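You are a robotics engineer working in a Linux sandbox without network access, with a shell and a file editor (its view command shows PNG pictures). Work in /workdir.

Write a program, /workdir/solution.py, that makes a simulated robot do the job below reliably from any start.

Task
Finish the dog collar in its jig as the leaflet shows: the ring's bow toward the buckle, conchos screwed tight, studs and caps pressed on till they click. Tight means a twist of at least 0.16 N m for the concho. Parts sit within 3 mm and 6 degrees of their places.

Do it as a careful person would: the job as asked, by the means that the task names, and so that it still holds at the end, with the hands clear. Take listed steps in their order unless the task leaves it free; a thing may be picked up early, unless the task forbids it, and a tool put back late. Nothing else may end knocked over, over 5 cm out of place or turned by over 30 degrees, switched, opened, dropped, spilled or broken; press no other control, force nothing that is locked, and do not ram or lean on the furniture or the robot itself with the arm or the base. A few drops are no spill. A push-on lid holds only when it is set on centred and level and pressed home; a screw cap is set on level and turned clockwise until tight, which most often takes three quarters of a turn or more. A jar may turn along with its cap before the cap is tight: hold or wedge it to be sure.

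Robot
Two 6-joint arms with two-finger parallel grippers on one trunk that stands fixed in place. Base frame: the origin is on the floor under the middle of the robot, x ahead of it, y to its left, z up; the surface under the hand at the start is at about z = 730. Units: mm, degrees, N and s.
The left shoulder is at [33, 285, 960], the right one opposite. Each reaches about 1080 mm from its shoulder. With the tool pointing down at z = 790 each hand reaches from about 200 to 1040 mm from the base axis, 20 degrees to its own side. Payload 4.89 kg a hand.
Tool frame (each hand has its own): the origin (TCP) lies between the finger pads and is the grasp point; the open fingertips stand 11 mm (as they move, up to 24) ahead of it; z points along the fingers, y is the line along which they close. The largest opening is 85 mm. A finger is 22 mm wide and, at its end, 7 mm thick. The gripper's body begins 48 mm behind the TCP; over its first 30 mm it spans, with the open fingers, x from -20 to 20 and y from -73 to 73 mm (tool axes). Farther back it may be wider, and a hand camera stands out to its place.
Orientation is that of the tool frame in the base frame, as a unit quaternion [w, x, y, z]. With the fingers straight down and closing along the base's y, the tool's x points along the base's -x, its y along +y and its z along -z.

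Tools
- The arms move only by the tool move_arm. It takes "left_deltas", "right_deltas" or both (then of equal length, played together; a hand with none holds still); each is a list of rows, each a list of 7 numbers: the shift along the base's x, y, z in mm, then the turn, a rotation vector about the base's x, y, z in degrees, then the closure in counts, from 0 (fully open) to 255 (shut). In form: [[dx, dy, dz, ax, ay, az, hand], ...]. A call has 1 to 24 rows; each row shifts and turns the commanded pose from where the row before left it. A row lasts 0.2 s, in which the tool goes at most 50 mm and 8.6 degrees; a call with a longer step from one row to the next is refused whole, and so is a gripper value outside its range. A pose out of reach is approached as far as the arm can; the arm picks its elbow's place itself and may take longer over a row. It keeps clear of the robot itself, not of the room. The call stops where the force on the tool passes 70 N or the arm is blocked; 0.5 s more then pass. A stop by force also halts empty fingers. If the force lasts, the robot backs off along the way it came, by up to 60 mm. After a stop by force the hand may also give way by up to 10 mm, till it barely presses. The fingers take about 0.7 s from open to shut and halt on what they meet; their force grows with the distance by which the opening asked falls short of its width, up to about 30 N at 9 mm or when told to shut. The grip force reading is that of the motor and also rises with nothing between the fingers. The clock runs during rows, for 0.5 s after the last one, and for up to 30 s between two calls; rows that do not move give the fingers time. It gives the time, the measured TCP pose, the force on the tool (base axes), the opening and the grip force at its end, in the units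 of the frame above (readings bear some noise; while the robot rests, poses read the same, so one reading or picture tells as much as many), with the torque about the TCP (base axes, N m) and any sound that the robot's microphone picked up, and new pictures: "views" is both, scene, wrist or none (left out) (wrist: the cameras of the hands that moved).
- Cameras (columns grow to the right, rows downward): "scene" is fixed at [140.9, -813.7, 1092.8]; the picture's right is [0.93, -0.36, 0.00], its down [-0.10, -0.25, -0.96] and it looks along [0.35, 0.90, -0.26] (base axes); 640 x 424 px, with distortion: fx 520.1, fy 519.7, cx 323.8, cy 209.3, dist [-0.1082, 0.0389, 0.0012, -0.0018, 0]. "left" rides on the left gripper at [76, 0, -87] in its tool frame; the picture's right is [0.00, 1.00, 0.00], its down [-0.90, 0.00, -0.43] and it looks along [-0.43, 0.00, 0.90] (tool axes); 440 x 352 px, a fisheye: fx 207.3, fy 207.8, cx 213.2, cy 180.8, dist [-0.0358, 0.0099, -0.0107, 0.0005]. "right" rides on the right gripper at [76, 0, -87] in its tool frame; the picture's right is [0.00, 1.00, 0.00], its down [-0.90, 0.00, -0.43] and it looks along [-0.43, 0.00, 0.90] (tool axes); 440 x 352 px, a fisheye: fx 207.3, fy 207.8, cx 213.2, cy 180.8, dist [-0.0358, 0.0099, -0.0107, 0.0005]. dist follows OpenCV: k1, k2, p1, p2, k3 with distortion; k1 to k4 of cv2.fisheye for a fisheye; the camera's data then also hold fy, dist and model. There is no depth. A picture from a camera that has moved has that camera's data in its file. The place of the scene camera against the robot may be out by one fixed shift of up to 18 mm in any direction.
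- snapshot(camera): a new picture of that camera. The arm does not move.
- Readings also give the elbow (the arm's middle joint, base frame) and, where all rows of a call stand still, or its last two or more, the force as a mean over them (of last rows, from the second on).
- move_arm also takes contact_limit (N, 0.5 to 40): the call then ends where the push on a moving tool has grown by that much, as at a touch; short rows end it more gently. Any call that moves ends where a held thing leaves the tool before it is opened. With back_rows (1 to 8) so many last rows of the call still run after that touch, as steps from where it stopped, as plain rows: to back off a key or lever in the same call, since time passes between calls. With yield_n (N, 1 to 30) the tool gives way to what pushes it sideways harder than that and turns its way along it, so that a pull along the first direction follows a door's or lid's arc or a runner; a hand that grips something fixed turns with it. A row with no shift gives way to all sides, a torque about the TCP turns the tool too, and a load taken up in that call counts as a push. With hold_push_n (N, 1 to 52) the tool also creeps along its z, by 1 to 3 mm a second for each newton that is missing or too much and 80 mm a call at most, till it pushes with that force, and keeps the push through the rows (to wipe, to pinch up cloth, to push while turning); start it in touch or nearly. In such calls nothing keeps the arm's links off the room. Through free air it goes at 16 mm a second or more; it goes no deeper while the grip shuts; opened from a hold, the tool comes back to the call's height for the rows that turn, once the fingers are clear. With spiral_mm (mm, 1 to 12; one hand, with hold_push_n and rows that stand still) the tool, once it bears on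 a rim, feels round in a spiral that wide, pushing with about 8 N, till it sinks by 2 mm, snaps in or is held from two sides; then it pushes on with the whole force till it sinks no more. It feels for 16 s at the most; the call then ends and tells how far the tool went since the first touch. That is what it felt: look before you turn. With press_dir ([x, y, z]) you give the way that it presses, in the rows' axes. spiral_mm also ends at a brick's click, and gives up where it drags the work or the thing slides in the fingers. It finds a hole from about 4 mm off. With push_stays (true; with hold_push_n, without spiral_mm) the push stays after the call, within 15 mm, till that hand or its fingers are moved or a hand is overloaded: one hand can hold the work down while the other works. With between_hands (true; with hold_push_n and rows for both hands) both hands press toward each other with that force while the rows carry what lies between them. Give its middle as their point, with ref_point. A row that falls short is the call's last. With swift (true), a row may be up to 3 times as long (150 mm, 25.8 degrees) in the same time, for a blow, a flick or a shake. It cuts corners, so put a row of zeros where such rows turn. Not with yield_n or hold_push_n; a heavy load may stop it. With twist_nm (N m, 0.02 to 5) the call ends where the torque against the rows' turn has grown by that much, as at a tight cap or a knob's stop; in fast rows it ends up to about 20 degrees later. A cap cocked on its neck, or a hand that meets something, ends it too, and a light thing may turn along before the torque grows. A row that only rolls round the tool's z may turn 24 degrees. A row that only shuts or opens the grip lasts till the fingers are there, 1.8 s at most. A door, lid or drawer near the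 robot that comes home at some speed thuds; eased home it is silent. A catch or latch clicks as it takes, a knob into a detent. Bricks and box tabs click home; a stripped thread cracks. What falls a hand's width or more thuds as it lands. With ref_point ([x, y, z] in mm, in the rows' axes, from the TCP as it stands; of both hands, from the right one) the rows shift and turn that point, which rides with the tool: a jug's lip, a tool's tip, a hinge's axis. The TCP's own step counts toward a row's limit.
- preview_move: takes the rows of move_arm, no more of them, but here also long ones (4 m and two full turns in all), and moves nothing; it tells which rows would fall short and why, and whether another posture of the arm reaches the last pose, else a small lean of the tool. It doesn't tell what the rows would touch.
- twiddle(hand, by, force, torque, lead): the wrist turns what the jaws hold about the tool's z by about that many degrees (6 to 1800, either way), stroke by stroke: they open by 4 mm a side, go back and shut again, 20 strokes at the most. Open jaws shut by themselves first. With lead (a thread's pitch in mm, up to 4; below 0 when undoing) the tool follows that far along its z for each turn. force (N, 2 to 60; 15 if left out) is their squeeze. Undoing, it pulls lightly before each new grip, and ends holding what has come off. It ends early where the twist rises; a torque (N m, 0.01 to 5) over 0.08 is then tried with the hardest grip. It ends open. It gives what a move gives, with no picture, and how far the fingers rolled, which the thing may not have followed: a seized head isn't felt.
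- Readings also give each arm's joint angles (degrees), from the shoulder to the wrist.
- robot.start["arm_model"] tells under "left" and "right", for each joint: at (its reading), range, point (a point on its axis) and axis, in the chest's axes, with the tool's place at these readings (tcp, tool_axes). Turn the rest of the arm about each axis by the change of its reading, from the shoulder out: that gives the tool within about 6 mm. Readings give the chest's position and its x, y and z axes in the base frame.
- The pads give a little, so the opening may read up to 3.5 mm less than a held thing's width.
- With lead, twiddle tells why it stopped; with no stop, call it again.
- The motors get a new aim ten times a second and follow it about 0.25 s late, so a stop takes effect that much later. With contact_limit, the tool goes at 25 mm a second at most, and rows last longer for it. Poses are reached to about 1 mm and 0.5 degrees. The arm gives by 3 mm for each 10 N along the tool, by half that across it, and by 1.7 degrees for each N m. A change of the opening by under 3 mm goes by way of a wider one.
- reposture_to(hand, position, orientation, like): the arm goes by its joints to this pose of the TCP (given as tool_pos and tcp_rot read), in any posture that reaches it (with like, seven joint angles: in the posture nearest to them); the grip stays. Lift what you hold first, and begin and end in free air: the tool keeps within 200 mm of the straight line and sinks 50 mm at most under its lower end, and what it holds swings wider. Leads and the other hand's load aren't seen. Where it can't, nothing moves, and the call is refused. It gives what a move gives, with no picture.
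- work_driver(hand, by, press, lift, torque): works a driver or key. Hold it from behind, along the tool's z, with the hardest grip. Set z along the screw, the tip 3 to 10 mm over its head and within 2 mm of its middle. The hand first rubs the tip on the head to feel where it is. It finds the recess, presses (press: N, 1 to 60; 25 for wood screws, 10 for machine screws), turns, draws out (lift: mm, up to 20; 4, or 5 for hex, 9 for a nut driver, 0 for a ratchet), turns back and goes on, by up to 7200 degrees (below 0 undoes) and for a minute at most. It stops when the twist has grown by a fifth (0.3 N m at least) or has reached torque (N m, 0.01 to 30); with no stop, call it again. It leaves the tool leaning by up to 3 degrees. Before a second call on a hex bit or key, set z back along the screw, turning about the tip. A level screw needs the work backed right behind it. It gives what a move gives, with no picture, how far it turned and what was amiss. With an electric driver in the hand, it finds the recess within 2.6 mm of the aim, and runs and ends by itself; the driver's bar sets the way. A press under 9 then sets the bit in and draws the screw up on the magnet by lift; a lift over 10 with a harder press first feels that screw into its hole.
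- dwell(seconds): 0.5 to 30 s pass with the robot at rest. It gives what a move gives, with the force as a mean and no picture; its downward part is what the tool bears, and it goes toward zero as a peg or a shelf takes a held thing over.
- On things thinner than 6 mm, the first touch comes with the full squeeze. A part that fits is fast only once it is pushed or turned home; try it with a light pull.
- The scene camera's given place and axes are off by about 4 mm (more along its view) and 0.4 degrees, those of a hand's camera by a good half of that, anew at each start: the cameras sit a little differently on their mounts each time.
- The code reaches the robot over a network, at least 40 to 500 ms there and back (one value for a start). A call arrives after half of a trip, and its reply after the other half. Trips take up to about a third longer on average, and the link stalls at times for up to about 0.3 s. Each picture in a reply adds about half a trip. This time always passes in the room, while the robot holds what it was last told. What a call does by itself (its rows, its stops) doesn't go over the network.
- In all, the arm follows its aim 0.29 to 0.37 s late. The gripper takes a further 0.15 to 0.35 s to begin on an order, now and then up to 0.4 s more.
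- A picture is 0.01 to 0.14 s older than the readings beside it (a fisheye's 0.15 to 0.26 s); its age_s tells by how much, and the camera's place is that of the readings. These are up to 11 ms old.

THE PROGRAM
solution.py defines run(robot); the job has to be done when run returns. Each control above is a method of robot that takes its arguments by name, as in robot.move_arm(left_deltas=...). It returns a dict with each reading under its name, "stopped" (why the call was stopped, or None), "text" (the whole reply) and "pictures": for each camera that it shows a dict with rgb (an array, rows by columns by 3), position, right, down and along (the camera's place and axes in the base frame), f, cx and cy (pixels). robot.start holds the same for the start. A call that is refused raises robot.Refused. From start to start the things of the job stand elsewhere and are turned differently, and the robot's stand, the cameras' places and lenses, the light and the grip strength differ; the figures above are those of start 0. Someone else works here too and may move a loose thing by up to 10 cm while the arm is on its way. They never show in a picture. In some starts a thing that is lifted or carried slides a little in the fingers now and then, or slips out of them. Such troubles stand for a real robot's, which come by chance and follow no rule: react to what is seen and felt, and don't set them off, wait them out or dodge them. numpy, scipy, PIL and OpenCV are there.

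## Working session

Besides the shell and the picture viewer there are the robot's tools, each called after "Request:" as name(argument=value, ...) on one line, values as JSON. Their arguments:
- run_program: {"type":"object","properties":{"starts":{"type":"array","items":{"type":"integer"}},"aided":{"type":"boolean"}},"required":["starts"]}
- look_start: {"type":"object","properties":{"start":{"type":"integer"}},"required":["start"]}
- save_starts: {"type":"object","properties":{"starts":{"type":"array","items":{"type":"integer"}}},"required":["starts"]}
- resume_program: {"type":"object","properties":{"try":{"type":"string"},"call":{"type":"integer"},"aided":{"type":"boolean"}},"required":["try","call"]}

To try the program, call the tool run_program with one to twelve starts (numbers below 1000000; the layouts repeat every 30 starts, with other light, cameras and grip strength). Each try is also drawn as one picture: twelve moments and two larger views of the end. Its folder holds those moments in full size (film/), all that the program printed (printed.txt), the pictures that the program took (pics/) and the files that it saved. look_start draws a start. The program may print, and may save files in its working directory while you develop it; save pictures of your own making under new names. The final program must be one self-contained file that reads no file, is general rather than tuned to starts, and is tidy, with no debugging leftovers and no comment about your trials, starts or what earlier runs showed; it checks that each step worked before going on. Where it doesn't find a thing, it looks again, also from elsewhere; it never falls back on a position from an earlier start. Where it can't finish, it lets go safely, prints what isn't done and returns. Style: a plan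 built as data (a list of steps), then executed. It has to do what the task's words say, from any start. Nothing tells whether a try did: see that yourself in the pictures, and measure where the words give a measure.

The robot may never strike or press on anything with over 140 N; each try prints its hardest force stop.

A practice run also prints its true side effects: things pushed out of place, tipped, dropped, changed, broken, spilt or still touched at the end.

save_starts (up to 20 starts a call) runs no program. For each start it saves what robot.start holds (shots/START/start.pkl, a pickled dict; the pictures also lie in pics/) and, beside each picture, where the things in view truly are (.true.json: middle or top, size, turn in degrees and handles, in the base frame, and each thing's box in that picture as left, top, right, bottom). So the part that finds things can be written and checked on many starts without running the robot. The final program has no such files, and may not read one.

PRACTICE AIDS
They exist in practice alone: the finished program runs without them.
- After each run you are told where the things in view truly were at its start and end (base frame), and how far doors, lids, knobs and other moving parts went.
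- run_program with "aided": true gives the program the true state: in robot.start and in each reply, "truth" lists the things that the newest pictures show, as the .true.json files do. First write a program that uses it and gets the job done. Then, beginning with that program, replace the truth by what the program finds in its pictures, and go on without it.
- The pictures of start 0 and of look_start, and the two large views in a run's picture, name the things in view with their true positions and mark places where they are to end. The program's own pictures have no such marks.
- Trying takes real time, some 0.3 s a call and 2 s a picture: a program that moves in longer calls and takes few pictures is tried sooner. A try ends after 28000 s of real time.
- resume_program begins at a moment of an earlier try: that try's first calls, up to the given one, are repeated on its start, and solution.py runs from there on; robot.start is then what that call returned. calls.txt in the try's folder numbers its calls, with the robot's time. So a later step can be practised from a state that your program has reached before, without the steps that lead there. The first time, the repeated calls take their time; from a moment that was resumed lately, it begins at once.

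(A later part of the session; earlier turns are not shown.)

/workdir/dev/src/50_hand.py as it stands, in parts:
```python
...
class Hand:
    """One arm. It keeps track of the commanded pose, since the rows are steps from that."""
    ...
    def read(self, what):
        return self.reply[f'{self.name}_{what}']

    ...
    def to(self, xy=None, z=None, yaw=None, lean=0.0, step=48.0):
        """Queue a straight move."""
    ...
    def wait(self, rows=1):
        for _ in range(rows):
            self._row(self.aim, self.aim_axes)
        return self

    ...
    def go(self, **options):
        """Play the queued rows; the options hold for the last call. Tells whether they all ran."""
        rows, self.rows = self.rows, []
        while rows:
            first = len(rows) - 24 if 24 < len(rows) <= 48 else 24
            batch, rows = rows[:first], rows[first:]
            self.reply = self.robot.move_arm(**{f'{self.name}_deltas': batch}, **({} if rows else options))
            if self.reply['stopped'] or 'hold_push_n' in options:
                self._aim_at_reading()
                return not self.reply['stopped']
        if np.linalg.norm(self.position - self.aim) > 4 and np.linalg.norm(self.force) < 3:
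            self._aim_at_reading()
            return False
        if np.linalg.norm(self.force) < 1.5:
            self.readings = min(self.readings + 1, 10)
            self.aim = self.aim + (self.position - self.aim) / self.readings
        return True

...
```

Request:
run_program(starts=[31,32,33,34,35,37,40,43,44,56,58,59])

```text
start 31: the program ran to its end; ended at 43 s after 22 calls; force stops 0; side effects: none; picture: runs/016_start31/film.png
truly, at the start (base frame, mm): dee ring middle [340.0, 281.0, 755.0], turned -90.0 degrees; ring keeper middle [270.0, 276.0, 757.0], turned -90.0 degrees; leather rosette middle [340.0, -4.0, 754.0], turned -90.0 degrees; leather rosette middle [340.0, -74.0, 754.0], turned -90.0 degrees; leather rosette middle [340.0, -144.0, 754.0], turned -90.0 degrees; rivet cap middle [340.0, 206.0, 757.0], turned -90.0 degrees; rivet cap middle [270.0, 206.0, 757.0], turned -90.0 degrees; cone stud middle [340.0, 136.0, 759.0], turned -90.0 degrees; cone stud middle [270.0, 136.0, 759.0], turned -90.0 degrees; cone stud middle [340.0, 66.0, 759.0], turned -90.0 degrees; cone stud middle [270.0, 66.0, 759.0], turned -90.0 degrees; concho middle [270.0, -4.0, 758.0], turned -90.0 degrees; concho middle [270.0, -74.0, 758.0], turned -90.0 degrees; concho middle [270.0, -144.0, 758.0], turned -90.0 degrees; turquoise stud middle [340.0, -214.0, 758.0], turned -90.0 degrees; turquoise stud middle [270.0, -214.0, 758.0], turned -90.0 degrees
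truly, at the end (base frame, mm): dee ring middle [340.0, 281.0, 755.0], turned -90.0 degrees; ring keeper middle [270.0, 276.0, 757.0], turned -90.0 degrees; leather rosette middle [340.0, -4.0, 754.0], turned -90.0 degrees; leather rosette middle [340.0, -144.0, 754.0], turned -90.0 degrees; rivet cap middle [340.0, 206.0, 757.0], turned -90.0 degrees; rivet cap middle [270.0, 206.0, 757.0], turned -90.0 degrees; cone stud middle [340.0, 136.0, 759.0], turned -90.0 degrees; cone stud middle [270.0, 136.0, 759.0], turned -90.0 degrees; cone stud middle [340.0, 66.0, 759.0], turned -90.0 degrees; cone stud middle [270.0, 66.0, 759.0], turned -90.0 degrees; concho middle [270.0, -4.0, 758.0], turned -90.0 degrees; concho middle [270.0, -74.0, 758.0], turned -90.0 degrees; concho middle [270.0, -144.0, 758.0], turned -90.0 degrees; turquoise stud middle [340.0, -214.0, 758.0], turned -90.0 degrees; turquoise stud middle [270.0, -214.0, 758.0], turned -90.0 degrees; turquoise stud middle [340.0, -284.0, 758.0], turned -90.0 degrees
overview 4.9 [ 419.4   -1.7 1050.3] None
[373.00003052  -6.00006104] [699.99987793 297.99993896] 90.0
s1 7.4 [384.8 148.9 858.9] None
s2 10.0 [ 382.3 -151.6  859.9] None
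s3 12.8 [334.9  31.9 835.2] None
s4 16.2 [332.3 -60.  835.5] None
s5 18.6 [332.4 -59.2 835.8] None
s6 20.3 [330.1  -2.  816. ] None
post-136 22.6 [ 434.7 -213.5  813.8] None
post0 24.5 [431.9 -77.2 816.7] None
post100 26.2 [433.1  19.9 813.5] None
post210 28.1 [433.2 130.1 815.9] None
ring 339.7 279 29.8 [338.  205.  815.7] None
keeper 269.7 276.4 31.4 [270.  199.2 815.8] None
cap 269.7 206.4 33.0 [270.2 131.5 816.5] None
cap 339.7 206.4 34.6 [342.4 133.5 815.7] None
cone 339.7 136.4 36.1 [338.6  59.9 816.7] None
cone 269.7 66.4 37.9 [269.1 -10.5 815.5] None
concho 269.7 -3.6 39.5 [269.2 -83.2 815.4] None
rosette 339.7 -73.6 41.2 [ 339.6 -152.9  813.5] None
stone 339.7 -213.6 43.0 [ 339.7 -287.6  813.6] None

start 32: the program ran to its end; ended at 42 s after 22 calls; force stops 0; side effects: none; picture: runs/016_start32/film.png
truly, at the start (base frame, mm): dee ring middle [340.0, 281.0, 755.0], turned -90.0 degrees; ring keeper middle [270.0, 276.0, 757.0], turned -90.0 degrees; leather rosette middle [340.0, -4.0, 754.0], turned -90.0 degrees; leather rosette middle [340.0, -74.0, 754.0], turned -90.0 degrees; leather rosette middle [340.0, -144.0, 754.0], turned -90.0 degrees; rivet cap middle [340.0, 206.0, 757.0], turned -90.0 degrees; rivet cap middle [270.0, 206.0, 757.0], turned -90.0 degrees; cone stud middle [340.0, 136.0, 759.0], turned -90.0 degrees; cone stud middle [270.0, 136.0, 759.0], turned -90.0 degrees; cone stud middle [340.0, 66.0, 759.0], turned -90.0 degrees; cone stud middle [270.0, 66.0, 759.0], turned -90.0 degrees; concho middle [270.0, -4.0, 758.0], turned -90.0 degrees; concho middle [270.0, -74.0, 758.0], turned -90.0 degrees; concho middle [270.0, -144.0, 758.0], turned -90.0 degrees; turquoise stud middle [340.0,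 -214.0, 758.0], turned -90.0 degrees; turquoise stud middle [270.0, -214.0, 758.0], turned -90.0 degrees
truly, at the end (base frame, mm): dee ring middle [340.0, 281.0, 755.0], turned -90.0 degrees; leather rosette middle [340.0, -4.0, 754.0], turned -90.0 degrees; leather rosette middle [340.0, -74.0, 754.0], turned -90.0 degrees; leather rosette middle [340.0, -144.0, 754.0], turned -90.0 degrees; rivet cap middle [340.0, 206.0, 757.0], turned -90.0 degrees; cone stud middle [340.0, 136.0, 759.0], turned -90.0 degrees; cone stud middle [340.0, 66.0, 759.0], turned -90.0 degrees; concho middle [270.0, -4.0, 758.0], turned -90.0 degrees; concho middle [270.0, -144.0, 758.0], turned -90.0 degrees; turquoise stud middle [340.0, -214.0, 758.0], turned -90.0 degrees; turquoise stud middle [270.0, -214.0, 758.0], turned -90.0 degrees; turquoise stud middle [340.0, -284.0, 758.0], turned -90.0 degrees; turquoise stud middle [270.0, -284.0, 758.0], turned -90.0 degrees; dog collar work board middle [375.0, -4.0, 746.0], turned -90.0 degrees; collar strap middle [436.0, 6.0, 763.0], turned -90.0 degrees
overview 4.8 [ 420.3   -1.2 1051.5] None
[376.  -9.] [686. 292.] 90.0
s1 7.3 [385.1 150.6 860.3] None
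s2 9.8 [ 385.8 -148.9  859.2] None
s3 12.6 [330.5  29.7 834.5] None
s4 16.0 [330.5 -58.7 832.9] None
s5 18.3 [330.8 -60.1 834.9] None
s6 20.0 [330.   -1.3 815.1] None
post-136 22.3 [ 433.3 -216.8  813. ] None
post0 24.0 [433.1 -80.7 813.6] None
post100 25.8 [434.9  19.2 813.7] None
post210 27.5 [435.2 129.5 816.8] None
ring 339.7 279 29.3 [340.7 201.8 813.7] None
keeper 269.7 276.4 30.8 [269.6 200.  813.6] None
cap 269.7 206.4 32.4 [268.9 129.4 815.8] None
cap 339.7 206.4 33.9 [340.5 132.3 815.9] None
cone 339.7 136.4 35.4 [338.6  61.1 815.7] None
cone 269.7 66.4 37.2 [268.1  -9.9 817. ] None
concho 269.7 -3.6 38.8 [268.1 -79.6 815.8] None
rosette 339.7 -73.6 40.5 [ 339.1 -149.6  816.6] None
stone 339.7 -213.6 42.2 [ 337.3 -290.6  815.7] None

start 33: the program ran to its end; ended at 51 s after 22 calls; force stops 0; side effects: none; picture: runs/016_start33/film.png
truly, at the start (base frame, mm): dee ring middle [340.0, 281.0, 755.0], turned -90.0 degrees; ring keeper middle [270.0, 276.0, 757.0], turned -90.0 degrees; leather rosette middle [340.0, -4.0, 754.0], turned -90.0 degrees; leather rosette middle [340.0, -74.0, 754.0], turned -90.0 degrees; leather rosette middle [340.0, -144.0, 754.0], turned -90.0 degrees; rivet cap middle [340.0, 206.0, 757.0], turned -90.0 degrees; rivet cap middle [270.0, 206.0, 757.0], turned -90.0 degrees; cone stud middle [340.0, 136.0, 759.0], turned -90.0 degrees; cone stud middle [270.0, 136.0, 759.0], turned -90.0 degrees; cone stud middle [340.0, 66.0, 759.0], turned -90.0 degrees; cone stud middle [270.0, 66.0, 759.0], turned -90.0 degrees; concho middle [270.0, -4.0, 758.0], turned -90.0 degrees; concho middle [270.0, -74.0, 758.0], turned -90.0 degrees; concho middle [270.0, -144.0, 758.0], turned -90.0 degrees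; turquoise stud middle [340.0, -214.0, 758.0], turned -90.0 degrees; turquoise stud middle [270.0, -214.0, 758.0], turned -90.0 degrees
truly, at the end (base frame, mm): dee ring middle [340.0, 281.0, 755.0], turned -90.0 degrees; ring keeper middle [270.0, 276.0, 757.0], turned -90.0 degrees; leather rosette middle [340.0, -144.0, 754.0], turned -90.0 degrees; cone stud middle [340.0, 136.0, 759.0], turned -90.0 degrees; cone stud middle [270.0, 136.0, 759.0], turned -90.0 degrees; cone stud middle [270.0, 66.0, 759.0], turned -90.0 degrees; concho middle [270.0, -4.0, 758.0], turned -90.0 degrees; concho middle [270.0, -74.0, 758.0], turned -90.0 degrees; concho middle [270.0, -144.0, 758.0], turned -90.0 degrees; turquoise stud middle [340.0, -214.0, 758.0], turned -90.0 degrees; turquoise stud middle [270.0, -214.0, 758.0], turned -90.0 degrees; turquoise stud middle [340.0, -284.0, 758.0], turned -90.0 degrees; turquoise stud middle [270.0, -284.0, 758.0], turned -90.0 degrees; dog collar work board middle [375.0, -4.0, 746.0], turned -90.0 degrees; collar strap middle [436.0, 6.0, 763.0], turned -90.0 degrees; dog collar leaflet middle [673.0, -4.0, 863.0], turned -83.0 degrees
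overview 5.8 [ 419.5   -1.5 1049.2] None
[373.  -7.] [698. 298.] 90.0
s1 8.6 [387.5 151.7 863.4] None
s2 11.6 [ 385.8 -149.   859.7] None
s3 14.7 [330.1  29.1 834.5] None
s4 18.4 [330.3 -61.2 833.7] None
s5 21.1 [331.4 -60.9 834.4] None
s6 23.2 [332.2  -0.  815.6] None
post-136 26.2 [ 437.8 -214.1  816.4] None
post0 28.4 [432.5 -80.3 813.6] None
post100 30.5 [431.1  18.6 814.4] None
post210 32.6 [433.6 131.3 813.7] None
ring 339.7 279 34.7 [338.7 204.5 813.3] None
keeper 269.7 276.4 36.7 [269.4 198.2 815. ] None
cap 269.7 206.4 38.6 [267.5 130.  815.7] None
cap 339.7 206.4 40.5 [337.5 128.3 815. ] None
cone 339.7 136.4 42.4 [336.7  58.6 815.9] None
cone 269.7 66.4 44.5 [269.  -10.5 815.7] None
concho 269.7 -3.6 46.4 [269.  -81.7 816. ] None
rosette 339.7 -73.6 48.5 [ 338.7 -150.9  815.7] None
stone 339.7 -213.6 50.7 [ 338.5 -289.6  816.4] None

start 34: the program ran to its end; ended at 44 s after 22 calls; force stops 0; side effects: none; picture: runs/016_start34/film.png
truly, at the start (base frame, mm): dee ring middle [340.0, 281.0, 755.0], turned -90.0 degrees; ring keeper middle [270.0, 276.0, 757.0], turned -90.0 degrees; leather rosette middle [340.0, -4.0, 754.0], turned -90.0 degrees; leather rosette middle [340.0, -74.0, 754.0], turned -90.0 degrees; leather rosette middle [340.0, -144.0, 754.0], turned -90.0 degrees; rivet cap middle [340.0, 206.0, 757.0], turned -90.0 degrees; rivet cap middle [270.0, 206.0, 757.0], turned -90.0 degrees; cone stud middle [340.0, 136.0, 759.0], turned -90.0 degrees; cone stud middle [270.0, 136.0, 759.0], turned -90.0 degrees; cone stud middle [340.0, 66.0, 759.0], turned -90.0 degrees; cone stud middle [270.0, 66.0, 759.0], turned -90.0 degrees; concho middle [270.0, -4.0, 758.0], turned -90.0 degrees; concho middle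 [270.0, -74.0, 758.0], turned -90.0 degrees; concho middle [270.0, -144.0, 758.0], turned -90.0 degrees; turquoise stud middle [340.0, -214.0, 758.0], turned -90.0 degrees; turquoise stud middle [270.0, -214.0, 758.0], turned -90.0 degrees
truly, at the end (base frame, mm): dee ring middle [340.0, 281.0, 755.0], turned -90.0 degrees; ring keeper middle [270.0, 276.0, 757.0], turned -90.0 degrees; leather rosette middle [340.0, -4.0, 754.0], turned -90.0 degrees; leather rosette middle [340.0, -74.0, 754.0], turned -90.0 degrees; leather rosette middle [340.0, -144.0, 754.0], turned -90.0 degrees; rivet cap middle [340.0, 206.0, 757.0], turned -90.0 degrees; rivet cap middle [270.0, 206.0, 757.0], turned -90.0 degrees; cone stud middle [340.0, 136.0, 759.0], turned -90.0 degrees; cone stud middle [270.0, 136.0, 759.0], turned -90.0 degrees; cone stud middle [340.0, 66.0, 759.0], turned -90.0 degrees; cone stud middle [270.0, 66.0, 759.0], turned -90.0 degrees; concho middle [270.0, -4.0, 758.0], turned -90.0 degrees; concho middle [270.0, -74.0, 758.0], turned -90.0 degrees; concho middle [270.0, -144.0, 758.0], turned -90.0 degrees; turquoise stud middle [340.0, -214.0, 758.0], turned -90.0 degrees; turquoise stud middle [270.0, -214.0, 758.0], turned -90.0 degrees
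overview 5.1 [ 420.    -1.8 1050.4] None
[371.  -6.] [700. 298.] 90.0
s1 7.6 [385.2 150.2 862.8] None
s2 10.2 [ 387.3 -149.9  859. ] None
s3 13.1 [331.2  31.1 834.4] None
s4 16.5 [329.9 -60.8 834.1] None
s5 18.9 [330.8 -59.3 834.7] None
s6 20.7 [3.309e+02 5.000e-01 8.146e+02] None
post-136 23.1 [ 432.9 -213.4  815.1] None
post0 24.9 [433.8 -77.4 814.8] None
post100 26.7 [436.1  20.7 814.7] None
post210 28.5 [433.3 135.2 813.9] None
ring 339.7 279 30.3 [339.1 200.1 815.6] None
keeper 269.7 276.4 31.9 [272.8 198.7 816.6] None
cap 269.7 206.4 33.5 [270.  127.6 815.3] None
cap 339.7 206.4 35.1 [341.5 128.7 814.2] None
cone 339.7 136.4 36.7 [339.5  57.8 815.3] None
cone 269.7 66.4 38.5 [269.9  -9.8 815.2] None
concho 269.7 -3.6 40.1 [269.  -79.1 814.1] None
rosette 339.7 -73.6 42.0 [ 338.2 -150.8  816.7] None
stone 339.7 -213.6 43.8 [ 340.  -288.9  815.4] None

start 35: the program ran to its end; ended at 45 s after 22 calls; force stops 0; side effects: none; picture: runs/016_start35/film.png
truly, at the start (base frame, mm): dee ring middle [340.0, 281.0, 755.0], turned -90.0 degrees; ring keeper middle [270.0, 276.0, 757.0], turned -90.0 degrees; leather rosette middle [340.0, -4.0, 754.0], turned -90.0 degrees; leather rosette middle [340.0, -74.0, 754.0], turned -90.0 degrees; leather rosette middle [340.0, -144.0, 754.0], turned -90.0 degrees; rivet cap middle [340.0, 206.0, 757.0], turned -90.0 degrees; rivet cap middle [270.0, 206.0, 757.0], turned -90.0 degrees; cone stud middle [340.0, 136.0, 759.0], turned -90.0 degrees; cone stud middle [270.0, 136.0, 759.0], turned -90.0 degrees; cone stud middle [340.0, 66.0, 759.0], turned -90.0 degrees; cone stud middle [270.0, 66.0, 759.0], turned -90.0 degrees; concho middle [270.0, -4.0, 758.0], turned -90.0 degrees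; concho middle [270.0, -74.0, 758.0], turned -90.0 degrees; concho middle [270.0, -144.0, 758.0], turned -90.0 degrees; turquoise stud middle [340.0, -214.0, 758.0], turned -90.0 degrees; turquoise stud middle [270.0, -214.0, 758.0], turned -90.0 degrees
truly, at the end (base frame, mm): leather rosette middle [340.0, -4.0, 754.0], turned -90.0 degrees; leather rosette middle [340.0, -74.0, 754.0], turned -90.0 degrees; leather rosette middle [340.0, -144.0, 754.0], turned -90.0 degrees; cone stud middle [340.0, 136.0, 759.0], turned -90.0 degrees; cone stud middle [340.0, 66.0, 759.0], turned -90.0 degrees; concho middle [270.0, -4.0, 758.0], turned -90.0 degrees; concho middle [270.0, -74.0, 758.0], turned -90.0 degrees; concho middle [270.0, -144.0, 758.0], turned -90.0 degrees; turquoise stud middle [340.0, -214.0, 758.0], turned -90.0 degrees; turquoise stud middle [270.0, -214.0, 758.0], turned -90.0 degrees; turquoise stud middle [340.0, -284.0, 758.0], turned -90.0 degrees; turquoise stud middle [270.0, -284.0, 758.0], turned -90.0 degrees; dog collar work board middle [375.0, -4.0, 746.0], turned -90.0 degrees; collar strap middle [436.0, 6.0, 763.0], turned -90.0 degrees; dog collar leaflet middle [680.0, -72.0, 863.0], turned -93.0 degrees
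overview 4.6 [ 419.5    1.8 1050.2] None
[374.70654297  -5.67382812] [290.21578979 681.4586792 ] 0.42757248878479004
s1 7.2 [387.8 149.7 859.9] None
s2 9.9 [ 385.6 -150.8  857.9] None
s3 12.7 [330.2  29.6 834.6] None
s4 16.2 [330.5 -62.8 834. ] None
s5 18.7 [330.9 -59.6 835.8] None
s6 20.6 [ 3.307e+02 -5.000e-01  8.163e+02] None
post-136 23.0 [ 434.4 -215.9  817.5] None
post0 24.9 [433.8 -76.9 815.8] None
post100 26.7 [435.   20.8 815.5] None
post210 28.6 [436.1 131.2 815.6] None
ring 339.7 279 30.4 [341.3 203.  814.4] None
keeper 269.7 276.4 32.1 [271.1 199.7 814.3] None
cap 269.7 206.4 33.8 [270.2 131.3 815.2] None
cap 339.7 206.4 35.4 [340.4 131.8 815. ] None
cone 339.7 136.4 37.1 [340.   60.1 815.1] None
cone 269.7 66.4 39.0 [270.7  -9.8 814.9] None
concho 269.7 -3.6 40.7 [269.1 -78.4 816.5] None
rosette 339.7 -73.6 42.5 [ 340.1 -147.8  815.5] None
stone 339.7 -213.6 44.4 [ 339.7 -288.4  814.6] None

start 37: the program ran to its end; ended at 44 s after 22 calls; force stops 0; side effects: none; picture: runs/016_start37/film.png
truly, at the start (base frame, mm): dee ring middle [340.0, 331.0, 755.0], turned -90.0 degrees; ring keeper middle [270.0, 326.0, 757.0], turned -90.0 degrees; leather rosette middle [340.0, 46.0, 754.0], turned -90.0 degrees; leather rosette middle [340.0, -24.0, 754.0], turned -90.0 degrees; leather rosette middle [340.0, -94.0, 754.0], turned -90.0 degrees; rivet cap middle [340.0, 256.0, 757.0], turned -90.0 degrees; rivet cap middle [270.0, 256.0, 757.0], turned -90.0 degrees; cone stud middle [340.0, 186.0, 759.0], turned -90.0 degrees; cone stud middle [270.0, 186.0, 759.0], turned -90.0 degrees; cone stud middle [340.0, 116.0, 759.0], turned -90.0 degrees; cone stud middle [270.0, 116.0, 759.0], turned -90.0 degrees; concho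 middle [270.0, 46.0, 758.0], turned -90.0 degrees; concho middle [270.0, -24.0, 758.0], turned -90.0 degrees; concho middle [270.0, -94.0, 758.0], turned -90.0 degrees; turquoise stud middle [340.0, -164.0, 758.0], turned -90.0 degrees; turquoise stud middle [270.0, -164.0, 758.0], turned -90.0 degrees
truly, at the end (base frame, mm): dee ring middle [340.0, 331.0, 755.0], turned -90.0 degrees; ring keeper middle [270.0, 326.0, 757.0], turned -90.0 degrees; leather rosette middle [340.0, 46.0, 754.0], turned -90.0 degrees; leather rosette middle [340.0, -24.0, 754.0], turned -90.0 degrees; leather rosette middle [340.0, -94.0, 754.0], turned -90.0 degrees; rivet cap middle [340.0, 256.0, 757.0], turned -90.0 degrees; rivet cap middle [270.0, 256.0, 757.0], turned -90.0 degrees; cone stud middle [340.0, 186.0, 759.0], turned -90.0 degrees; cone stud middle [270.0, 186.0, 759.0], turned -90.0 degrees; cone stud middle [340.0, 116.0, 759.0], turned -90.0 degrees; cone stud middle [270.0, 116.0, 759.0], turned -90.0 degrees; concho middle [270.0, 46.0, 758.0], turned -90.0 degrees; concho middle [270.0, -24.0, 758.0], turned -90.0 degrees; concho middle [270.0, -94.0, 758.0], turned -90.0 degrees; turquoise stud middle [340.0, -164.0, 758.0], turned -90.0 degrees; turquoise stud middle [270.0, -164.0, 758.0], turned -90.0 degrees
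overview 5.5 [ 420.8   -3.2 1047.5] None
[407.  44.] [704. 370.] 90.0
s1 8.0 [435.8 206.2 860.9] None
s2 10.6 [ 434.7 -104.   860.5] None
s3 13.6 [380.3  80.4 836.6] None
s4 17.0 [382.3  -7.9 836.2] None
s5 19.4 [381.7  -9.7 836.7] None
s6 21.1 [381.4  51.1 816.5] None
post-136 23.5 [ 481.8 -165.9  813.4] None
post0 25.3 [487.5 -32.  816. ] None
post100 27.1 [482.7  73.7 814.1] None
post210 28.9 [484.3 180.2 812. ] None
ring 389.7 329 30.6 [389.3 254.1 816.2] None
keeper 319.7 326.4 32.2 [319.6 252.3 814.5] None
cap 319.7 256.4 33.8 [319.2 180.3 815.3] None
cap 389.7 256.4 35.4 [387.9 180.  813.8] None
cone 389.7 186.4 37.0 [384.  106.6 815.9] None
cone 319.7 116.4 38.6 [320.1  44.5 811.6] None
concho 319.7 46.4 40.1 [323.1 -31.2 817.7] None
rosette 389.7 -23.6 41.7 [387.3 -98.4 816.9] None
stone 389.7 -163.6 43.5 [ 391.3 -241.7  812.3] None

start 40: the program ran to its end; ended at 57 s after 22 calls; force stops 0; side effects: none; picture: runs/016_start40/film.png
truly, at the start (base frame, mm): dee ring middle [340.0, 381.0, 755.0], turned -90.0 degrees; ring keeper middle [270.0, 376.0, 757.0], turned -90.0 degrees; leather rosette middle [340.0, 96.0, 754.0], turned -90.0 degrees; leather rosette middle [340.0, 26.0, 754.0], turned -90.0 degrees; leather rosette middle [340.0, -44.0, 754.0], turned -90.0 degrees; rivet cap middle [340.0, 306.0, 757.0], turned -90.0 degrees; rivet cap middle [270.0, 306.0, 757.0], turned -90.0 degrees; cone stud middle [340.0, 236.0, 759.0], turned -90.0 degrees; cone stud middle [270.0, 236.0, 759.0], turned -90.0 degrees; cone stud middle [340.0, 166.0, 759.0], turned -90.0 degrees; cone stud middle [270.0, 166.0, 759.0], turned -90.0 degrees; concho middle [270.0, 96.0, 758.0], turned -90.0 degrees; concho middle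 [270.0, 26.0, 758.0], turned -90.0 degrees; concho middle [270.0, -44.0, 758.0], turned -90.0 degrees; turquoise stud middle [340.0, -114.0, 758.0], turned -90.0 degrees; turquoise stud middle [270.0, -114.0, 758.0], turned -90.0 degrees
truly, at the end (base frame, mm): dee ring middle [340.0, 381.0, 755.0], turned -90.0 degrees; ring keeper middle [270.0, 376.0, 757.0], turned -90.0 degrees; leather rosette middle [340.0, 96.0, 754.0], turned -90.0 degrees; leather rosette middle [340.0, 26.0, 754.0], turned -90.0 degrees; leather rosette middle [340.0, -44.0, 754.0], turned -90.0 degrees; rivet cap middle [340.0, 306.0, 757.0], turned -90.0 degrees; rivet cap middle [270.0, 306.0, 757.0], turned -90.0 degrees; cone stud middle [340.0, 236.0, 759.0], turned -90.0 degrees; cone stud middle [270.0, 236.0, 759.0], turned -90.0 degrees; cone stud middle [340.0, 166.0, 759.0], turned -90.0 degrees; cone stud middle [270.0, 166.0, 759.0], turned -90.0 degrees; concho middle [270.0, 96.0, 758.0], turned -90.0 degrees; concho middle [270.0, 26.0, 758.0], turned -90.0 degrees; concho middle [270.0, -44.0, 758.0], turned -90.0 degrees; turquoise stud middle [340.0, -114.0, 758.0], turned -90.0 degrees; turquoise stud middle [270.0, -114.0, 758.0], turned -90.0 degrees
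overview 6.9 [4.2060e+02 1.0000e-01 1.0472e+03] None
[373.  93.] [698. 298.] 90.0
s1 10.0 [385.1 251.3 860.9] None
s2 12.9 [385.6 -48.7 862.3] None
s3 16.1 [331.2 129.1 835.3] None
s4 19.9 [329.9  39.4 836.4] None
s5 22.7 [331.5  40.2 836.7] None
s6 24.9 [330.6  99.6 815.6] None
post-136 27.9 [ 432.9 -115.1  815.5] None
post0 30.2 [435.2  20.6 815. ] None
post100 32.4 [434.1 121.3 815.6] None
post210 34.5 [435.1 230.3 815.2] None
ring 339.7 379 36.7 [339.  301.7 815.8] None
keeper 269.7 376.4 40.5 [346.  375.5 815.7] None
cap 269.7 306.4 42.5 [346.1 305.8 815. ] None
cap 339.7 306.4 46.4 [341.9 230.3 815.4] None
cone 339.7 236.4 48.3 [341.8 161.4 815.2] None
cone 269.7 166.4 50.5 [271.2  91.3 814.1] None
concho 269.7 96.4 52.5 [271.1  21.3 816.3] None
rosette 339.7 26.4 54.7 [339.6 -48.9 814.9] None
stone 339.7 -113.6 56.9 [ 340.7 -189.7  816.1] None

start 43: the program ran to its end; ended at 47 s after 22 calls; force stops 0; side effects: none; picture: runs/016_start43/film.png
truly, at the start (base frame, mm): dee ring middle [390.0, 331.0, 755.0], turned -90.0 degrees; ring keeper middle [320.0, 326.0, 757.0], turned -90.0 degrees; leather rosette middle [390.0, 46.0, 754.0], turned -90.0 degrees; leather rosette middle [390.0, -24.0, 754.0], turned -90.0 degrees; leather rosette middle [390.0, -94.0, 754.0], turned -90.0 degrees; rivet cap middle [320.0, 256.0, 757.0], turned -90.0 degrees; cone stud middle [390.0, 186.0, 759.0], turned -90.0 degrees; cone stud middle [320.0, 186.0, 759.0], turned -90.0 degrees; cone stud middle [390.0, 116.0, 759.0], turned -90.0 degrees; cone stud middle [320.0, 116.0, 759.0], turned -90.0 degrees; concho middle [320.0, 46.0, 758.0], turned -90.0 degrees; concho middle [320.0, -24.0, 758.0], turned -90.0 degrees; concho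 middle [320.0, -94.0, 758.0], turned -90.0 degrees; turquoise stud middle [390.0, -164.0, 758.0], turned -90.0 degrees; turquoise stud middle [320.0, -164.0, 758.0], turned -90.0 degrees; turquoise stud middle [390.0, -234.0, 758.0], turned -90.0 degrees
truly, at the end (base frame, mm): dee ring middle [390.0, 331.0, 755.0], turned -90.0 degrees; ring keeper middle [320.0, 326.0, 757.0], turned -90.0 degrees; leather rosette middle [390.0, -24.0, 754.0], turned -90.0 degrees; leather rosette middle [390.0, -94.0, 754.0], turned -90.0 degrees; cone stud middle [390.0, 186.0, 759.0], turned -90.0 degrees; cone stud middle [320.0, 186.0, 759.0], turned -90.0 degrees; cone stud middle [320.0, 116.0, 759.0], turned -90.0 degrees; concho middle [320.0, 46.0, 758.0], turned -90.0 degrees; concho middle [320.0, -24.0, 758.0], turned -90.0 degrees; concho middle [320.0, -94.0, 758.0], turned -90.0 degrees; turquoise stud middle [390.0, -164.0, 758.0], turned -90.0 degrees; turquoise stud middle [320.0, -164.0, 758.0], turned -90.0 degrees; turquoise stud middle [390.0, -234.0, 758.0], turned -90.0 degrees; turquoise stud middle [320.0, -234.0, 758.0], turned -90.0 degrees; dog collar work board middle [425.0, 46.0, 746.0], turned -90.0 degrees; collar strap middle [486.0, 56.0, 763.0], turned -90.0 degrees
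overview 5.4 [ 415.3    1.2 1050. ] None
[423.  41.] [686. 290.] 90.0
s1 8.1 [438.6 197.7 860.1] None
s2 10.8 [ 436.7 -100.7  857.9] None
s3 13.8 [383.   80.8 834.8] None
s4 17.3 [381.6  -9.2 836. ] None
s5 19.8 [383.3  -9.2 836.1] None
s6 21.7 [382.3  51.6 816.6] None
post-136 24.3 [ 487.3 -166.3  813.5] None
post0 26.3 [489.5 -32.3 814.9] None
post100 28.4 [479.4  71.6 815.3] None
post210 30.3 [484.5 180.6 815.8] None
ring 389.7 329 32.2 [389.9 253.8 816.1] None
keeper 319.7 326.4 33.9 [323.6 249.3 815.3] None
cap 319.7 256.4 35.6 [319.7 181.3 816.1] None
cap 389.7 256.4 37.4 [387.1 181.6 814.8] None
cone 389.7 186.4 39.1 [386.6 110.7 812.1] None
cone 319.7 116.4 41.0 [318.6  42.  816.4] None
concho 319.7 46.4 42.7 [320.3 -29.3 815. ] None
rosette 389.7 -23.6 44.7 [ 394.6 -100.1  813.1] None
stone 389.7 -163.6 46.6 [ 387.4 -240.8  819.6] None

start 44: the program ran to its end; ended at 47 s after 22 calls; force stops 0; side effects: none; picture: runs/016_start44/film.png
truly, at the start (base frame, mm): dee ring middle [340.0, 231.0, 755.0], turned -90.0 degrees; ring keeper middle [270.0, 226.0, 757.0], turned -90.0 degrees; leather rosette middle [340.0, -54.0, 754.0], turned -90.0 degrees; leather rosette middle [340.0, -124.0, 754.0], turned -90.0 degrees; leather rosette middle [340.0, -194.0, 754.0], turned -90.0 degrees; rivet cap middle [340.0, 156.0, 757.0], turned -90.0 degrees; rivet cap middle [270.0, 156.0, 757.0], turned -90.0 degrees; cone stud middle [340.0, 86.0, 759.0], turned -90.0 degrees; cone stud middle [270.0, 86.0, 759.0], turned -90.0 degrees; cone stud middle [340.0, 16.0, 759.0], turned -90.0 degrees; cone stud middle [270.0, 16.0, 759.0], turned -90.0 degrees; concho middle [270.0, -54.0, 758.0], turned -90.0 degrees; concho middle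 [270.0, -124.0, 758.0], turned -90.0 degrees; concho middle [270.0, -194.0, 758.0], turned -90.0 degrees; turquoise stud middle [340.0, -264.0, 758.0], turned -90.0 degrees; turquoise stud middle [270.0, -264.0, 758.0], turned -90.0 degrees
truly, at the end (base frame, mm): dee ring middle [340.0, 231.0, 755.0], turned -90.0 degrees; ring keeper middle [270.0, 226.0, 757.0], turned -90.0 degrees; leather rosette middle [340.0, -54.0, 754.0], turned -90.0 degrees; leather rosette middle [340.0, -124.0, 754.0], turned -90.0 degrees; leather rosette middle [340.0, -194.0, 754.0], turned -90.0 degrees; rivet cap middle [340.0, 156.0, 757.0], turned -90.0 degrees; rivet cap middle [270.0, 156.0, 757.0], turned -90.0 degrees; cone stud middle [340.0, 86.0, 759.0], turned -90.0 degrees; cone stud middle [270.0, 86.0, 759.0], turned -90.0 degrees; cone stud middle [340.0, 16.0, 759.0], turned -90.0 degrees; cone stud middle [270.0, 16.0, 759.0], turned -90.0 degrees; concho middle [270.0, -54.0, 758.0], turned -90.0 degrees; concho middle [270.0, -124.0, 758.0], turned -90.0 degrees; concho middle [270.0, -194.0, 758.0], turned -90.0 degrees; turquoise stud middle [340.0, -264.0, 758.0], turned -90.0 degrees; turquoise stud middle [270.0, -264.0, 758.0], turned -90.0 degrees
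overview 4.5 [ 4.2010e+02 -1.0000e-01  1.0506e+03] None
[375. -58.] [692. 294.] 90.0
s1 6.9 [386.9  99.5 859.6] None
s2 9.7 [ 385.2 -199.9  859.5] None
s3 12.6 [331.3 -19.5 834.8] None
s4 16.1 [ 331.4 -109.8  834.7] None
s5 18.7 [ 332.  -109.7  834.8] None
s6 20.6 [330.3 -49.7 815.3] None
post-136 23.2 [ 434.7 -266.   815.3] None
post0 25.2 [ 434.5 -129.3  814.4] None
post100 27.1 [434.6 -29.8 814.8] None
post210 29.0 [434.5  80.4 814.5] None
ring 339.7 229 31.0 [339.2 152.9 813.6] None
keeper 269.7 226.4 32.8 [270.  151.2 814. ] None
cap 269.7 156.4 34.5 [269.4  80.9 814.4] None
cap 339.7 156.4 36.2 [339.5  80.5 815.4] None
cone 339.7 86.4 38.0 [340.1  10.9 815.1] None
cone 269.7 16.4 40.0 [269.2 -58.6 816. ] None
concho 269.7 -53.6 41.7 [ 269.  -128.9  815.9] None
rosette 339.7 -123.6 43.6 [ 340.5 -199.4  815.6] None
stone 339.7 -263.6 47.2 [ 417.  -263.1  815.8] None

start 56: the program ran to its end; ended at 51 s after 22 calls; force stops 0; side effects: none; picture: runs/016_start56/film.png
truly, at the start (base frame, mm): dee ring middle [440.0, 231.0, 755.0], turned -90.0 degrees; ring keeper middle [370.0, 226.0, 757.0], turned -90.0 degrees; leather rosette middle [440.0, -54.0, 754.0], turned -90.0 degrees; leather rosette middle [440.0, -124.0, 754.0], turned -90.0 degrees; leather rosette middle [440.0, -194.0, 754.0], turned -90.0 degrees; rivet cap middle [440.0, 156.0, 757.0], turned -90.0 degrees; rivet cap middle [370.0, 156.0, 757.0], turned -90.0 degrees; cone stud middle [440.0, 86.0, 759.0], turned -90.0 degrees; cone stud middle [370.0, 86.0, 759.0], turned -90.0 degrees; cone stud middle [440.0, 16.0, 759.0], turned -90.0 degrees; cone stud middle [370.0, 16.0, 759.0], turned -90.0 degrees; concho middle [370.0, -54.0, 758.0], turned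 -90.0 degrees; concho middle [370.0, -124.0, 758.0], turned -90.0 degrees; concho middle [370.0, -194.0, 758.0], turned -90.0 degrees; turquoise stud middle [440.0, -264.0, 758.0], turned -90.0 degrees; turquoise stud middle [370.0, -264.0, 758.0], turned -90.0 degrees
truly, at the end (base frame, mm): dee ring middle [440.0, 231.0, 755.0], turned -90.0 degrees; ring keeper middle [370.0, 226.0, 757.0], turned -90.0 degrees; leather rosette middle [440.0, -54.0, 754.0], turned -90.0 degrees; leather rosette middle [440.0, -124.0, 754.0], turned -90.0 degrees; leather rosette middle [440.0, -194.0, 754.0], turned -90.0 degrees; rivet cap middle [370.0, 156.0, 757.0], turned -90.0 degrees; cone stud middle [370.0, 86.0, 759.0], turned -90.0 degrees; cone stud middle [440.0, 16.0, 759.0], turned -90.0 degrees; cone stud middle [370.0, 16.0, 759.0], turned -90.0 degrees; concho middle [370.0, -54.0, 758.0], turned -90.0 degrees; concho middle [370.0, -124.0, 758.0], turned -90.0 degrees; concho middle [370.0, -194.0, 758.0], turned -90.0 degrees; turquoise stud middle [440.0, -264.0, 758.0], turned -90.0 degrees; turquoise stud middle [370.0, -264.0, 758.0], turned -90.0 degrees; turquoise stud middle [440.0, -334.0, 758.0], turned -90.0 degrees; turquoise stud middle [370.0, -334.0, 758.0], turned -90.0 degrees
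overview 4.7 [ 420.8   -1.1 1049.6] None
[476.67358398 -54.38464355] [294.23513794 690.1605835 ] 0.2850513160228729
s1 7.5 [484.5  99.7 860.6] None
s2 10.5 [ 486.2 -200.   861.3] None
s3 13.6 [431.9 -19.5 835.6] None
s4 17.4 [ 430.3 -111.   835.1] None
s5 20.2 [ 430.6 -110.   834.4] None
s6 22.3 [430.8 -49.2 814.5] None
post-136 25.3 [ 532.6 -262.2  817.7] None
post0 27.5 [ 535.9 -131.3  814.3] None
post100 29.7 [534.2 -30.2 812.5] None
post210 31.9 [534.4  80.7 813.7] None
ring 439.7 229 34.0 [440.7 151.4 810.8] None
keeper 369.7 226.4 36.0 [369.1 149.3 814.6] None
cap 369.7 156.4 38.0 [368.6  80.8 816.3] None
cap 439.7 156.4 40.0 [439.6  81.6 817.6] None
cone 439.7 86.4 41.9 [439.6   9.4 817.8] None
cone 369.7 16.4 44.1 [368.9 -59.  816.2] None
concho 369.7 -53.6 46.1 [ 369.4 -128.1  815.2] None
rosette 439.7 -123.6 48.2 [ 440.5 -199.2  815.9] None
stone 439.7 -263.6 50.4 [ 438.5 -339.6  817.1] None

start 58: the program ran to its end; ended at 49 s after 22 calls; force stops 0; side effects: none; picture: runs/016_start58/film.png
truly, at the start (base frame, mm): dee ring middle [340.0, 281.0, 755.0], turned -90.0 degrees; ring keeper middle [270.0, 276.0, 757.0], turned -90.0 degrees; leather rosette middle [340.0, -4.0, 754.0], turned -90.0 degrees; leather rosette middle [340.0, -74.0, 754.0], turned -90.0 degrees; leather rosette middle [340.0, -144.0, 754.0], turned -90.0 degrees; rivet cap middle [340.0, 206.0, 757.0], turned -90.0 degrees; rivet cap middle [270.0, 206.0, 757.0], turned -90.0 degrees; cone stud middle [340.0, 136.0, 759.0], turned -90.0 degrees; cone stud middle [270.0, 136.0, 759.0], turned -90.0 degrees; cone stud middle [340.0, 66.0, 759.0], turned -90.0 degrees; cone stud middle [270.0, 66.0, 759.0], turned -90.0 degrees; concho middle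 [270.0, -4.0, 758.0], turned -90.0 degrees; concho middle [270.0, -74.0, 758.0], turned -90.0 degrees; concho middle [270.0, -144.0, 758.0], turned -90.0 degrees; turquoise stud middle [340.0, -214.0, 758.0], turned -90.0 degrees; turquoise stud middle [270.0, -214.0, 758.0], turned -90.0 degrees
truly, at the end (base frame, mm): dee ring middle [340.0, 281.0, 755.0], turned -90.0 degrees; ring keeper middle [270.0, 276.0, 757.0], turned -90.0 degrees; leather rosette middle [340.0, -4.0, 754.0], turned -90.0 degrees; leather rosette middle [340.0, -74.0, 754.0], turned -90.0 degrees; leather rosette middle [340.0, -144.0, 754.0], turned -90.0 degrees; rivet cap middle [340.0, 206.0, 757.0], turned -90.0 degrees; rivet cap middle [270.0, 206.0, 757.0], turned -90.0 degrees; cone stud middle [340.0, 136.0, 759.0], turned -90.0 degrees; cone stud middle [270.0, 136.0, 759.0], turned -90.0 degrees; cone stud middle [340.0, 66.0, 759.0], turned -90.0 degrees; cone stud middle [270.0, 66.0, 759.0], turned -90.0 degrees; concho middle [270.0, -4.0, 758.0], turned -90.0 degrees; concho middle [270.0, -74.0, 758.0], turned -90.0 degrees; concho middle [270.0, -144.0, 758.0], turned -90.0 degrees; turquoise stud middle [340.0, -214.0, 758.0], turned -90.0 degrees; turquoise stud middle [270.0, -214.0, 758.0], turned -90.0 degrees
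overview 5.3 [ 421.5    1.5 1049.2] None
[373.  -6.] [696. 298.] 90.0
s1 8.1 [384.5 149.6 861.9] None
s2 10.9 [ 387.  -149.   860.5] None
s3 14.0 [331.1  29.8 835.7] None
s4 17.6 [328.9 -59.6 836.6] None
s5 20.2 [330.8 -59.9 835.1] None
s6 22.3 [3.295e+02 1.000e-01 8.158e+02] None
post-136 25.1 [ 431.5 -216.   814.6] None
post0 27.2 [435.6 -77.4 816. ] None
post100 29.2 [433.7  21.  813.6] None
post210 31.2 [432.1 129.8 814.3] None
ring 339.7 279 33.3 [339.  201.4 814.8] None
keeper 269.7 276.4 35.1 [269.6 200.3 813.8] None
cap 269.7 206.4 37.0 [268.  129.9 813.7] None
cap 339.7 206.4 38.9 [340.1 133.1 815.5] None
cone 339.7 136.4 40.7 [340.2  62.2 813.4] None
cone 269.7 66.4 42.7 [270.8 -10.4 815.5] None
concho 269.7 -3.6 44.5 [269.9 -80.6 814.9] None
rosette 339.7 -73.6 46.5 [ 341.2 -149.8  814.9] None
stone 339.7 -213.6 48.6 [ 341.6 -288.9  816. ] None

start 59: the program ran to its end; ended at 45 s after 22 calls; force stops 0; side effects: none; picture: runs/016_start59/film.png
truly, at the start (base frame, mm): dee ring middle [340.0, 281.0, 755.0], turned -90.0 degrees; ring keeper middle [270.0, 276.0, 757.0], turned -90.0 degrees; leather rosette middle [340.0, -4.0, 754.0], turned -90.0 degrees; leather rosette middle [340.0, -74.0, 754.0], turned -90.0 degrees; leather rosette middle [340.0, -144.0, 754.0], turned -90.0 degrees; rivet cap middle [340.0, 206.0, 757.0], turned -90.0 degrees; rivet cap middle [270.0, 206.0, 757.0], turned -90.0 degrees; cone stud middle [340.0, 136.0, 759.0], turned -90.0 degrees; cone stud middle [270.0, 136.0, 759.0], turned -90.0 degrees; cone stud middle [340.0, 66.0, 759.0], turned -90.0 degrees; cone stud middle [270.0, 66.0, 759.0], turned -90.0 degrees; concho middle [270.0, -4.0, 758.0], turned -90.0 degrees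; concho middle [270.0, -74.0, 758.0], turned -90.0 degrees; concho middle [270.0, -144.0, 758.0], turned -90.0 degrees; turquoise stud middle [340.0, -214.0, 758.0], turned -90.0 degrees; turquoise stud middle [270.0, -214.0, 758.0], turned -90.0 degrees
truly, at the end (base frame, mm): leather rosette middle [340.0, -4.0, 754.0], turned -90.0 degrees; leather rosette middle [340.0, -74.0, 754.0], turned -90.0 degrees; leather rosette middle [340.0, -144.0, 754.0], turned -90.0 degrees; cone stud middle [340.0, 66.0, 759.0], turned -90.0 degrees; concho middle [270.0, -4.0, 758.0], turned -90.0 degrees; concho middle [270.0, -74.0, 758.0], turned -90.0 degrees; concho middle [270.0, -144.0, 758.0], turned -90.0 degrees; turquoise stud middle [340.0, -214.0, 758.0], turned -90.0 degrees; turquoise stud middle [270.0, -214.0, 758.0], turned -90.0 degrees; turquoise stud middle [340.0, -284.0, 758.0], turned -90.0 degrees; turquoise stud middle [270.0, -284.0, 758.0], turned -90.0 degrees; dog collar work board middle [375.0, -4.0, 746.0], turned -90.0 degrees; collar strap middle [436.0, 6.0, 763.0], turned -90.0 degrees; dog collar leaflet middle [675.0, -12.0, 863.0], turned -88.0 degrees
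overview 5.3 [ 4.1880e+02 -3.0000e-01  1.0498e+03] None
[375.85708618  -5.55444336] [297.38085938 696.17364502] 0.21299447119235992
s1 7.9 [385.6 149.8 862.8] None
s2 10.6 [ 386.3 -148.4  860.7] None
s3 13.4 [331.   30.2 834. ] None
s4 16.8 [331.7 -61.6 834.3] None
s5 19.3 [330.6 -59.7 834.4] None
s6 21.2 [ 3.313e+02 -1.000e-01  8.160e+02] None
post-136 23.6 [ 433.9 -215.8  813.2] None
post0 25.4 [434.4 -79.5 813.7] None
post100 27.2 [433.6  20.1 816.1] None
post210 29.1 [434.2 130.2 813.7] None
ring 339.7 279 30.9 [342.1 200.9 815.2] None
keeper 269.7 276.4 32.5 [272.5 199.8 815.5] None
cap 269.7 206.4 34.2 [271.1 130.8 816.5] None
cap 339.7 206.4 35.8 [339.7 131.5 814.8] None
cone 339.7 136.4 37.5 [339.9  60.3 813.4] None
cone 269.7 66.4 39.3 [270.7  -8.8 814.8] None
concho 269.7 -3.6 40.9 [269.3 -78.7 815.9] None
rosette 339.7 -73.6 42.8 [ 339.3 -149.   815.7] None
stone 339.7 -213.6 44.6 [ 337.  -289.9  815.7] None
```

```bash
cd /workdir; ls -l --time-style=full-iso runs/016*/printed.txt
```

```text
-rw-r--r-- 1 agent agent 888 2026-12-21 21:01:16.549518677 +0000 runs/016_start31/printed.txt
-rw-r--r-- 1 agent agent 855 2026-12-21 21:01:48.041519763 +0000 runs/016_start32/printed.txt
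-rw-r--r-- 1 agent agent 856 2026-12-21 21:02:18.005520795 +0000 runs/016_start33/printed.txt
-rw-r--r-- 1 agent agent 868 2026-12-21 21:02:14.241520665 +0000 runs/016_start34/printed.txt
-rw-r--r-- 1 agent agent 917 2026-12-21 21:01:49.417519810 +0000 runs/016_start35/printed.txt
-rw-r--r-- 1 agent agent 854 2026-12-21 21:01:16.101518662 +0000 runs/016_start37/printed.txt
-rw-r--r-- 1 agent agent 863 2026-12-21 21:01:53.889519964 +0000 runs/016_start40/printed.txt
-rw-r--r-- 1 agent agent 857 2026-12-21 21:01:17.065518695 +0000 runs/016_start43/printed.txt
-rw-r--r-- 1 agent agent 883 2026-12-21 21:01:47.033519728 +0000 runs/016_start44/printed.txt
-rw-r--r-- 1 agent agent 915 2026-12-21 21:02:19.913520861 +0000 runs/016_start56/printed.txt
-rw-r--r-- 1 agent agent 868 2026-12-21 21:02:18.945520828 +0000 runs/016_start58/printed.txt
-rw-r--r-- 1 agent agent 933 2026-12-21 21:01:14.493518606 +0000 runs/016_start59/printed.txt
```

```bash
cd /workdir; python - <<'E'
import pickle,glob,numpy as np
for f in sorted(glob.glob('runs/01[56]_*/shots.pkl')):
    D,S=pickle.load(open(f,'rb')); S=dict(S)
    print(f,D,S['s6']['position']-S['s6b']['position'],S['s6']['age_s'],S['s6b']['age_s'])
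E
cat > dev/collect2.py <<'E'

def run(robot):
    L, R = Hand(robot, 'left'), Hand(robot, 'right')
    np.set_printoptions(suppress=True, precision=1, linewidth=200)
    R.to(z=1100).to([450, -480]).go()
    L.to(z=1100).to([400, 0], 850, -90).wait(10).go()
    out = open('log.txt', 'w')
    for name, step, ease in (('fast', 48, 0), ('fast', 48, 0), ('fast', 48, 0), ('ease', 48, 1), ('ease', 48, 1), ('ease', 48, 1), ('slow', 15, 0), ('slow', 15, 0), ('slow', 15, 0)):
        t = np.array([330, 100, 820.]) if L.aim[0] > 390 else np.array([450, -50, 820.])
        if ease:
            d = t - L.aim; d /= np.linalg.norm(d)
            for b in (36, 16, 6, 1.5): L.to(t - b * d, z=820)
        L.to(t, 820, step=step); L.readings = 1000; L.go()
        print(name, file=out)
        for i in range(7):
            print('  ', L.reply['time_s'], L.position - t, L.read('joint angles'), file=out)
            L.reply = robot.dwell(seconds=.5)
E
cat dev/src/10_geometry.py dev/src/50_hand.py dev/collect2.py | sed 's/self.readings = min(self.readings + 1, 10)/self.readings += 1/' > solution.py
```

```text
runs/015_start0/shots.pkl [ 0. -0.] [-0.1  0.1  0. ] 0.215 0.198
runs/015_start21/shots.pkl [100. 100.] [0. 0. 0.] 0.207 0.198
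runs/015_start9/shots.pkl [  50. -100.] [0.  0.  0.1] 0.248 0.231
runs/016_start31/shots.pkl [ 0. -0.] [0. 0. 0.] 0.174 0.185
runs/016_start32/shots.pkl [ 0. -0.] [0. 0. 0.] 0.194 0.171
runs/016_start33/shots.pkl [ 0. -0.] [0.  0.  0.1] 0.226 0.217
runs/016_start34/shots.pkl [ 0. -0.] [0. 0. 0.] 0.247 0.241
runs/016_start35/shots.pkl [ 0. -0.] [0. 0. 0.] 0.198 0.198
runs/016_start37/shots.pkl [50. 50.] [0. 0. 0.] 0.166 0.17
runs/016_start40/shots.pkl [  0. 100.] [0. 0. 0.] 0.245 0.244
runs/016_start43/shots.pkl [50. 50.] [0. 0. 0.] 0.216 0.232
runs/016_start44/shots.pkl [  0. -50.] [0. 0. 0.] 0.218 0.206
runs/016_start56/shots.pkl [100. -50.] [0.  0.1 0. ] 0.198 0.201
runs/016_start58/shots.pkl [ 0. -0.] [0. 0. 0.] 0.174 0.188
runs/016_start59/shots.pkl [ 0. -0.] [0. 0. 0.] 0.221 0.211
```

Request:
run_program(starts=[43])

```text
start 43: the program ran to its end; ended at 107 s after 74 calls; force stops 0; side effects: none; picture: runs/017_start43/film.png
truly, at the start (base frame, mm): dee ring middle [390.0, 331.0, 755.0], turned -90.0 degrees; ring keeper middle [320.0, 326.0, 757.0], turned -90.0 degrees; leather rosette middle [390.0, 46.0, 754.0], turned -90.0 degrees; leather rosette middle [390.0, -24.0, 754.0], turned -90.0 degrees; leather rosette middle [390.0, -94.0, 754.0], turned -90.0 degrees; rivet cap middle [320.0, 256.0, 757.0], turned -90.0 degrees; cone stud middle [390.0, 186.0, 759.0], turned -90.0 degrees; cone stud middle [320.0, 186.0, 759.0], turned -90.0 degrees; cone stud middle [390.0, 116.0, 759.0], turned -90.0 degrees; cone stud middle [320.0, 116.0, 759.0], turned -90.0 degrees; concho middle [320.0, 46.0, 758.0], turned -90.0 degrees; concho middle [320.0, -24.0, 758.0], turned -90.0 degrees; concho middle [320.0, -94.0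, 758.0], turned -90.0 degrees; turquoise stud middle [390.0, -164.0, 758.0], turned -90.0 degrees; turquoise stud middle [320.0, -164.0, 758.0], turned -90.0 degrees; turquoise stud middle [390.0, -234.0, 758.0], turned -90.0 degrees
truly, at the end (base frame, mm): dee ring middle [390.0, 331.0, 755.0], turned -90.0 degrees; ring keeper middle [320.0, 326.0, 757.0], turned -90.0 degrees; leather rosette middle [390.0, 46.0, 754.0], turned -90.0 degrees; leather rosette middle [390.0, -24.0, 754.0], turned -90.0 degrees; leather rosette middle [390.0, -94.0, 754.0], turned -90.0 degrees; rivet cap middle [320.0, 256.0, 757.0], turned -90.0 degrees; cone stud middle [390.0, 186.0, 759.0], turned -90.0 degrees; cone stud middle [320.0, 186.0, 759.0], turned -90.0 degrees; cone stud middle [390.0, 116.0, 759.0], turned -90.0 degrees; cone stud middle [320.0, 116.0, 759.0], turned -90.0 degrees; concho middle [320.0, 46.0, 758.0], turned -90.0 degrees; concho middle [320.0, -24.0, 758.0], turned -90.0 degrees; concho middle [320.0, -94.0, 758.0], turned -90.0 degrees; turquoise stud middle [390.0, -164.0, 758.0], turned -90.0 degrees; turquoise stud middle [320.0, -164.0, 758.0], turned -90.0 degrees; turquoise stud middle [390.0, -234.0, 758.0], turned -90.0 degrees
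```

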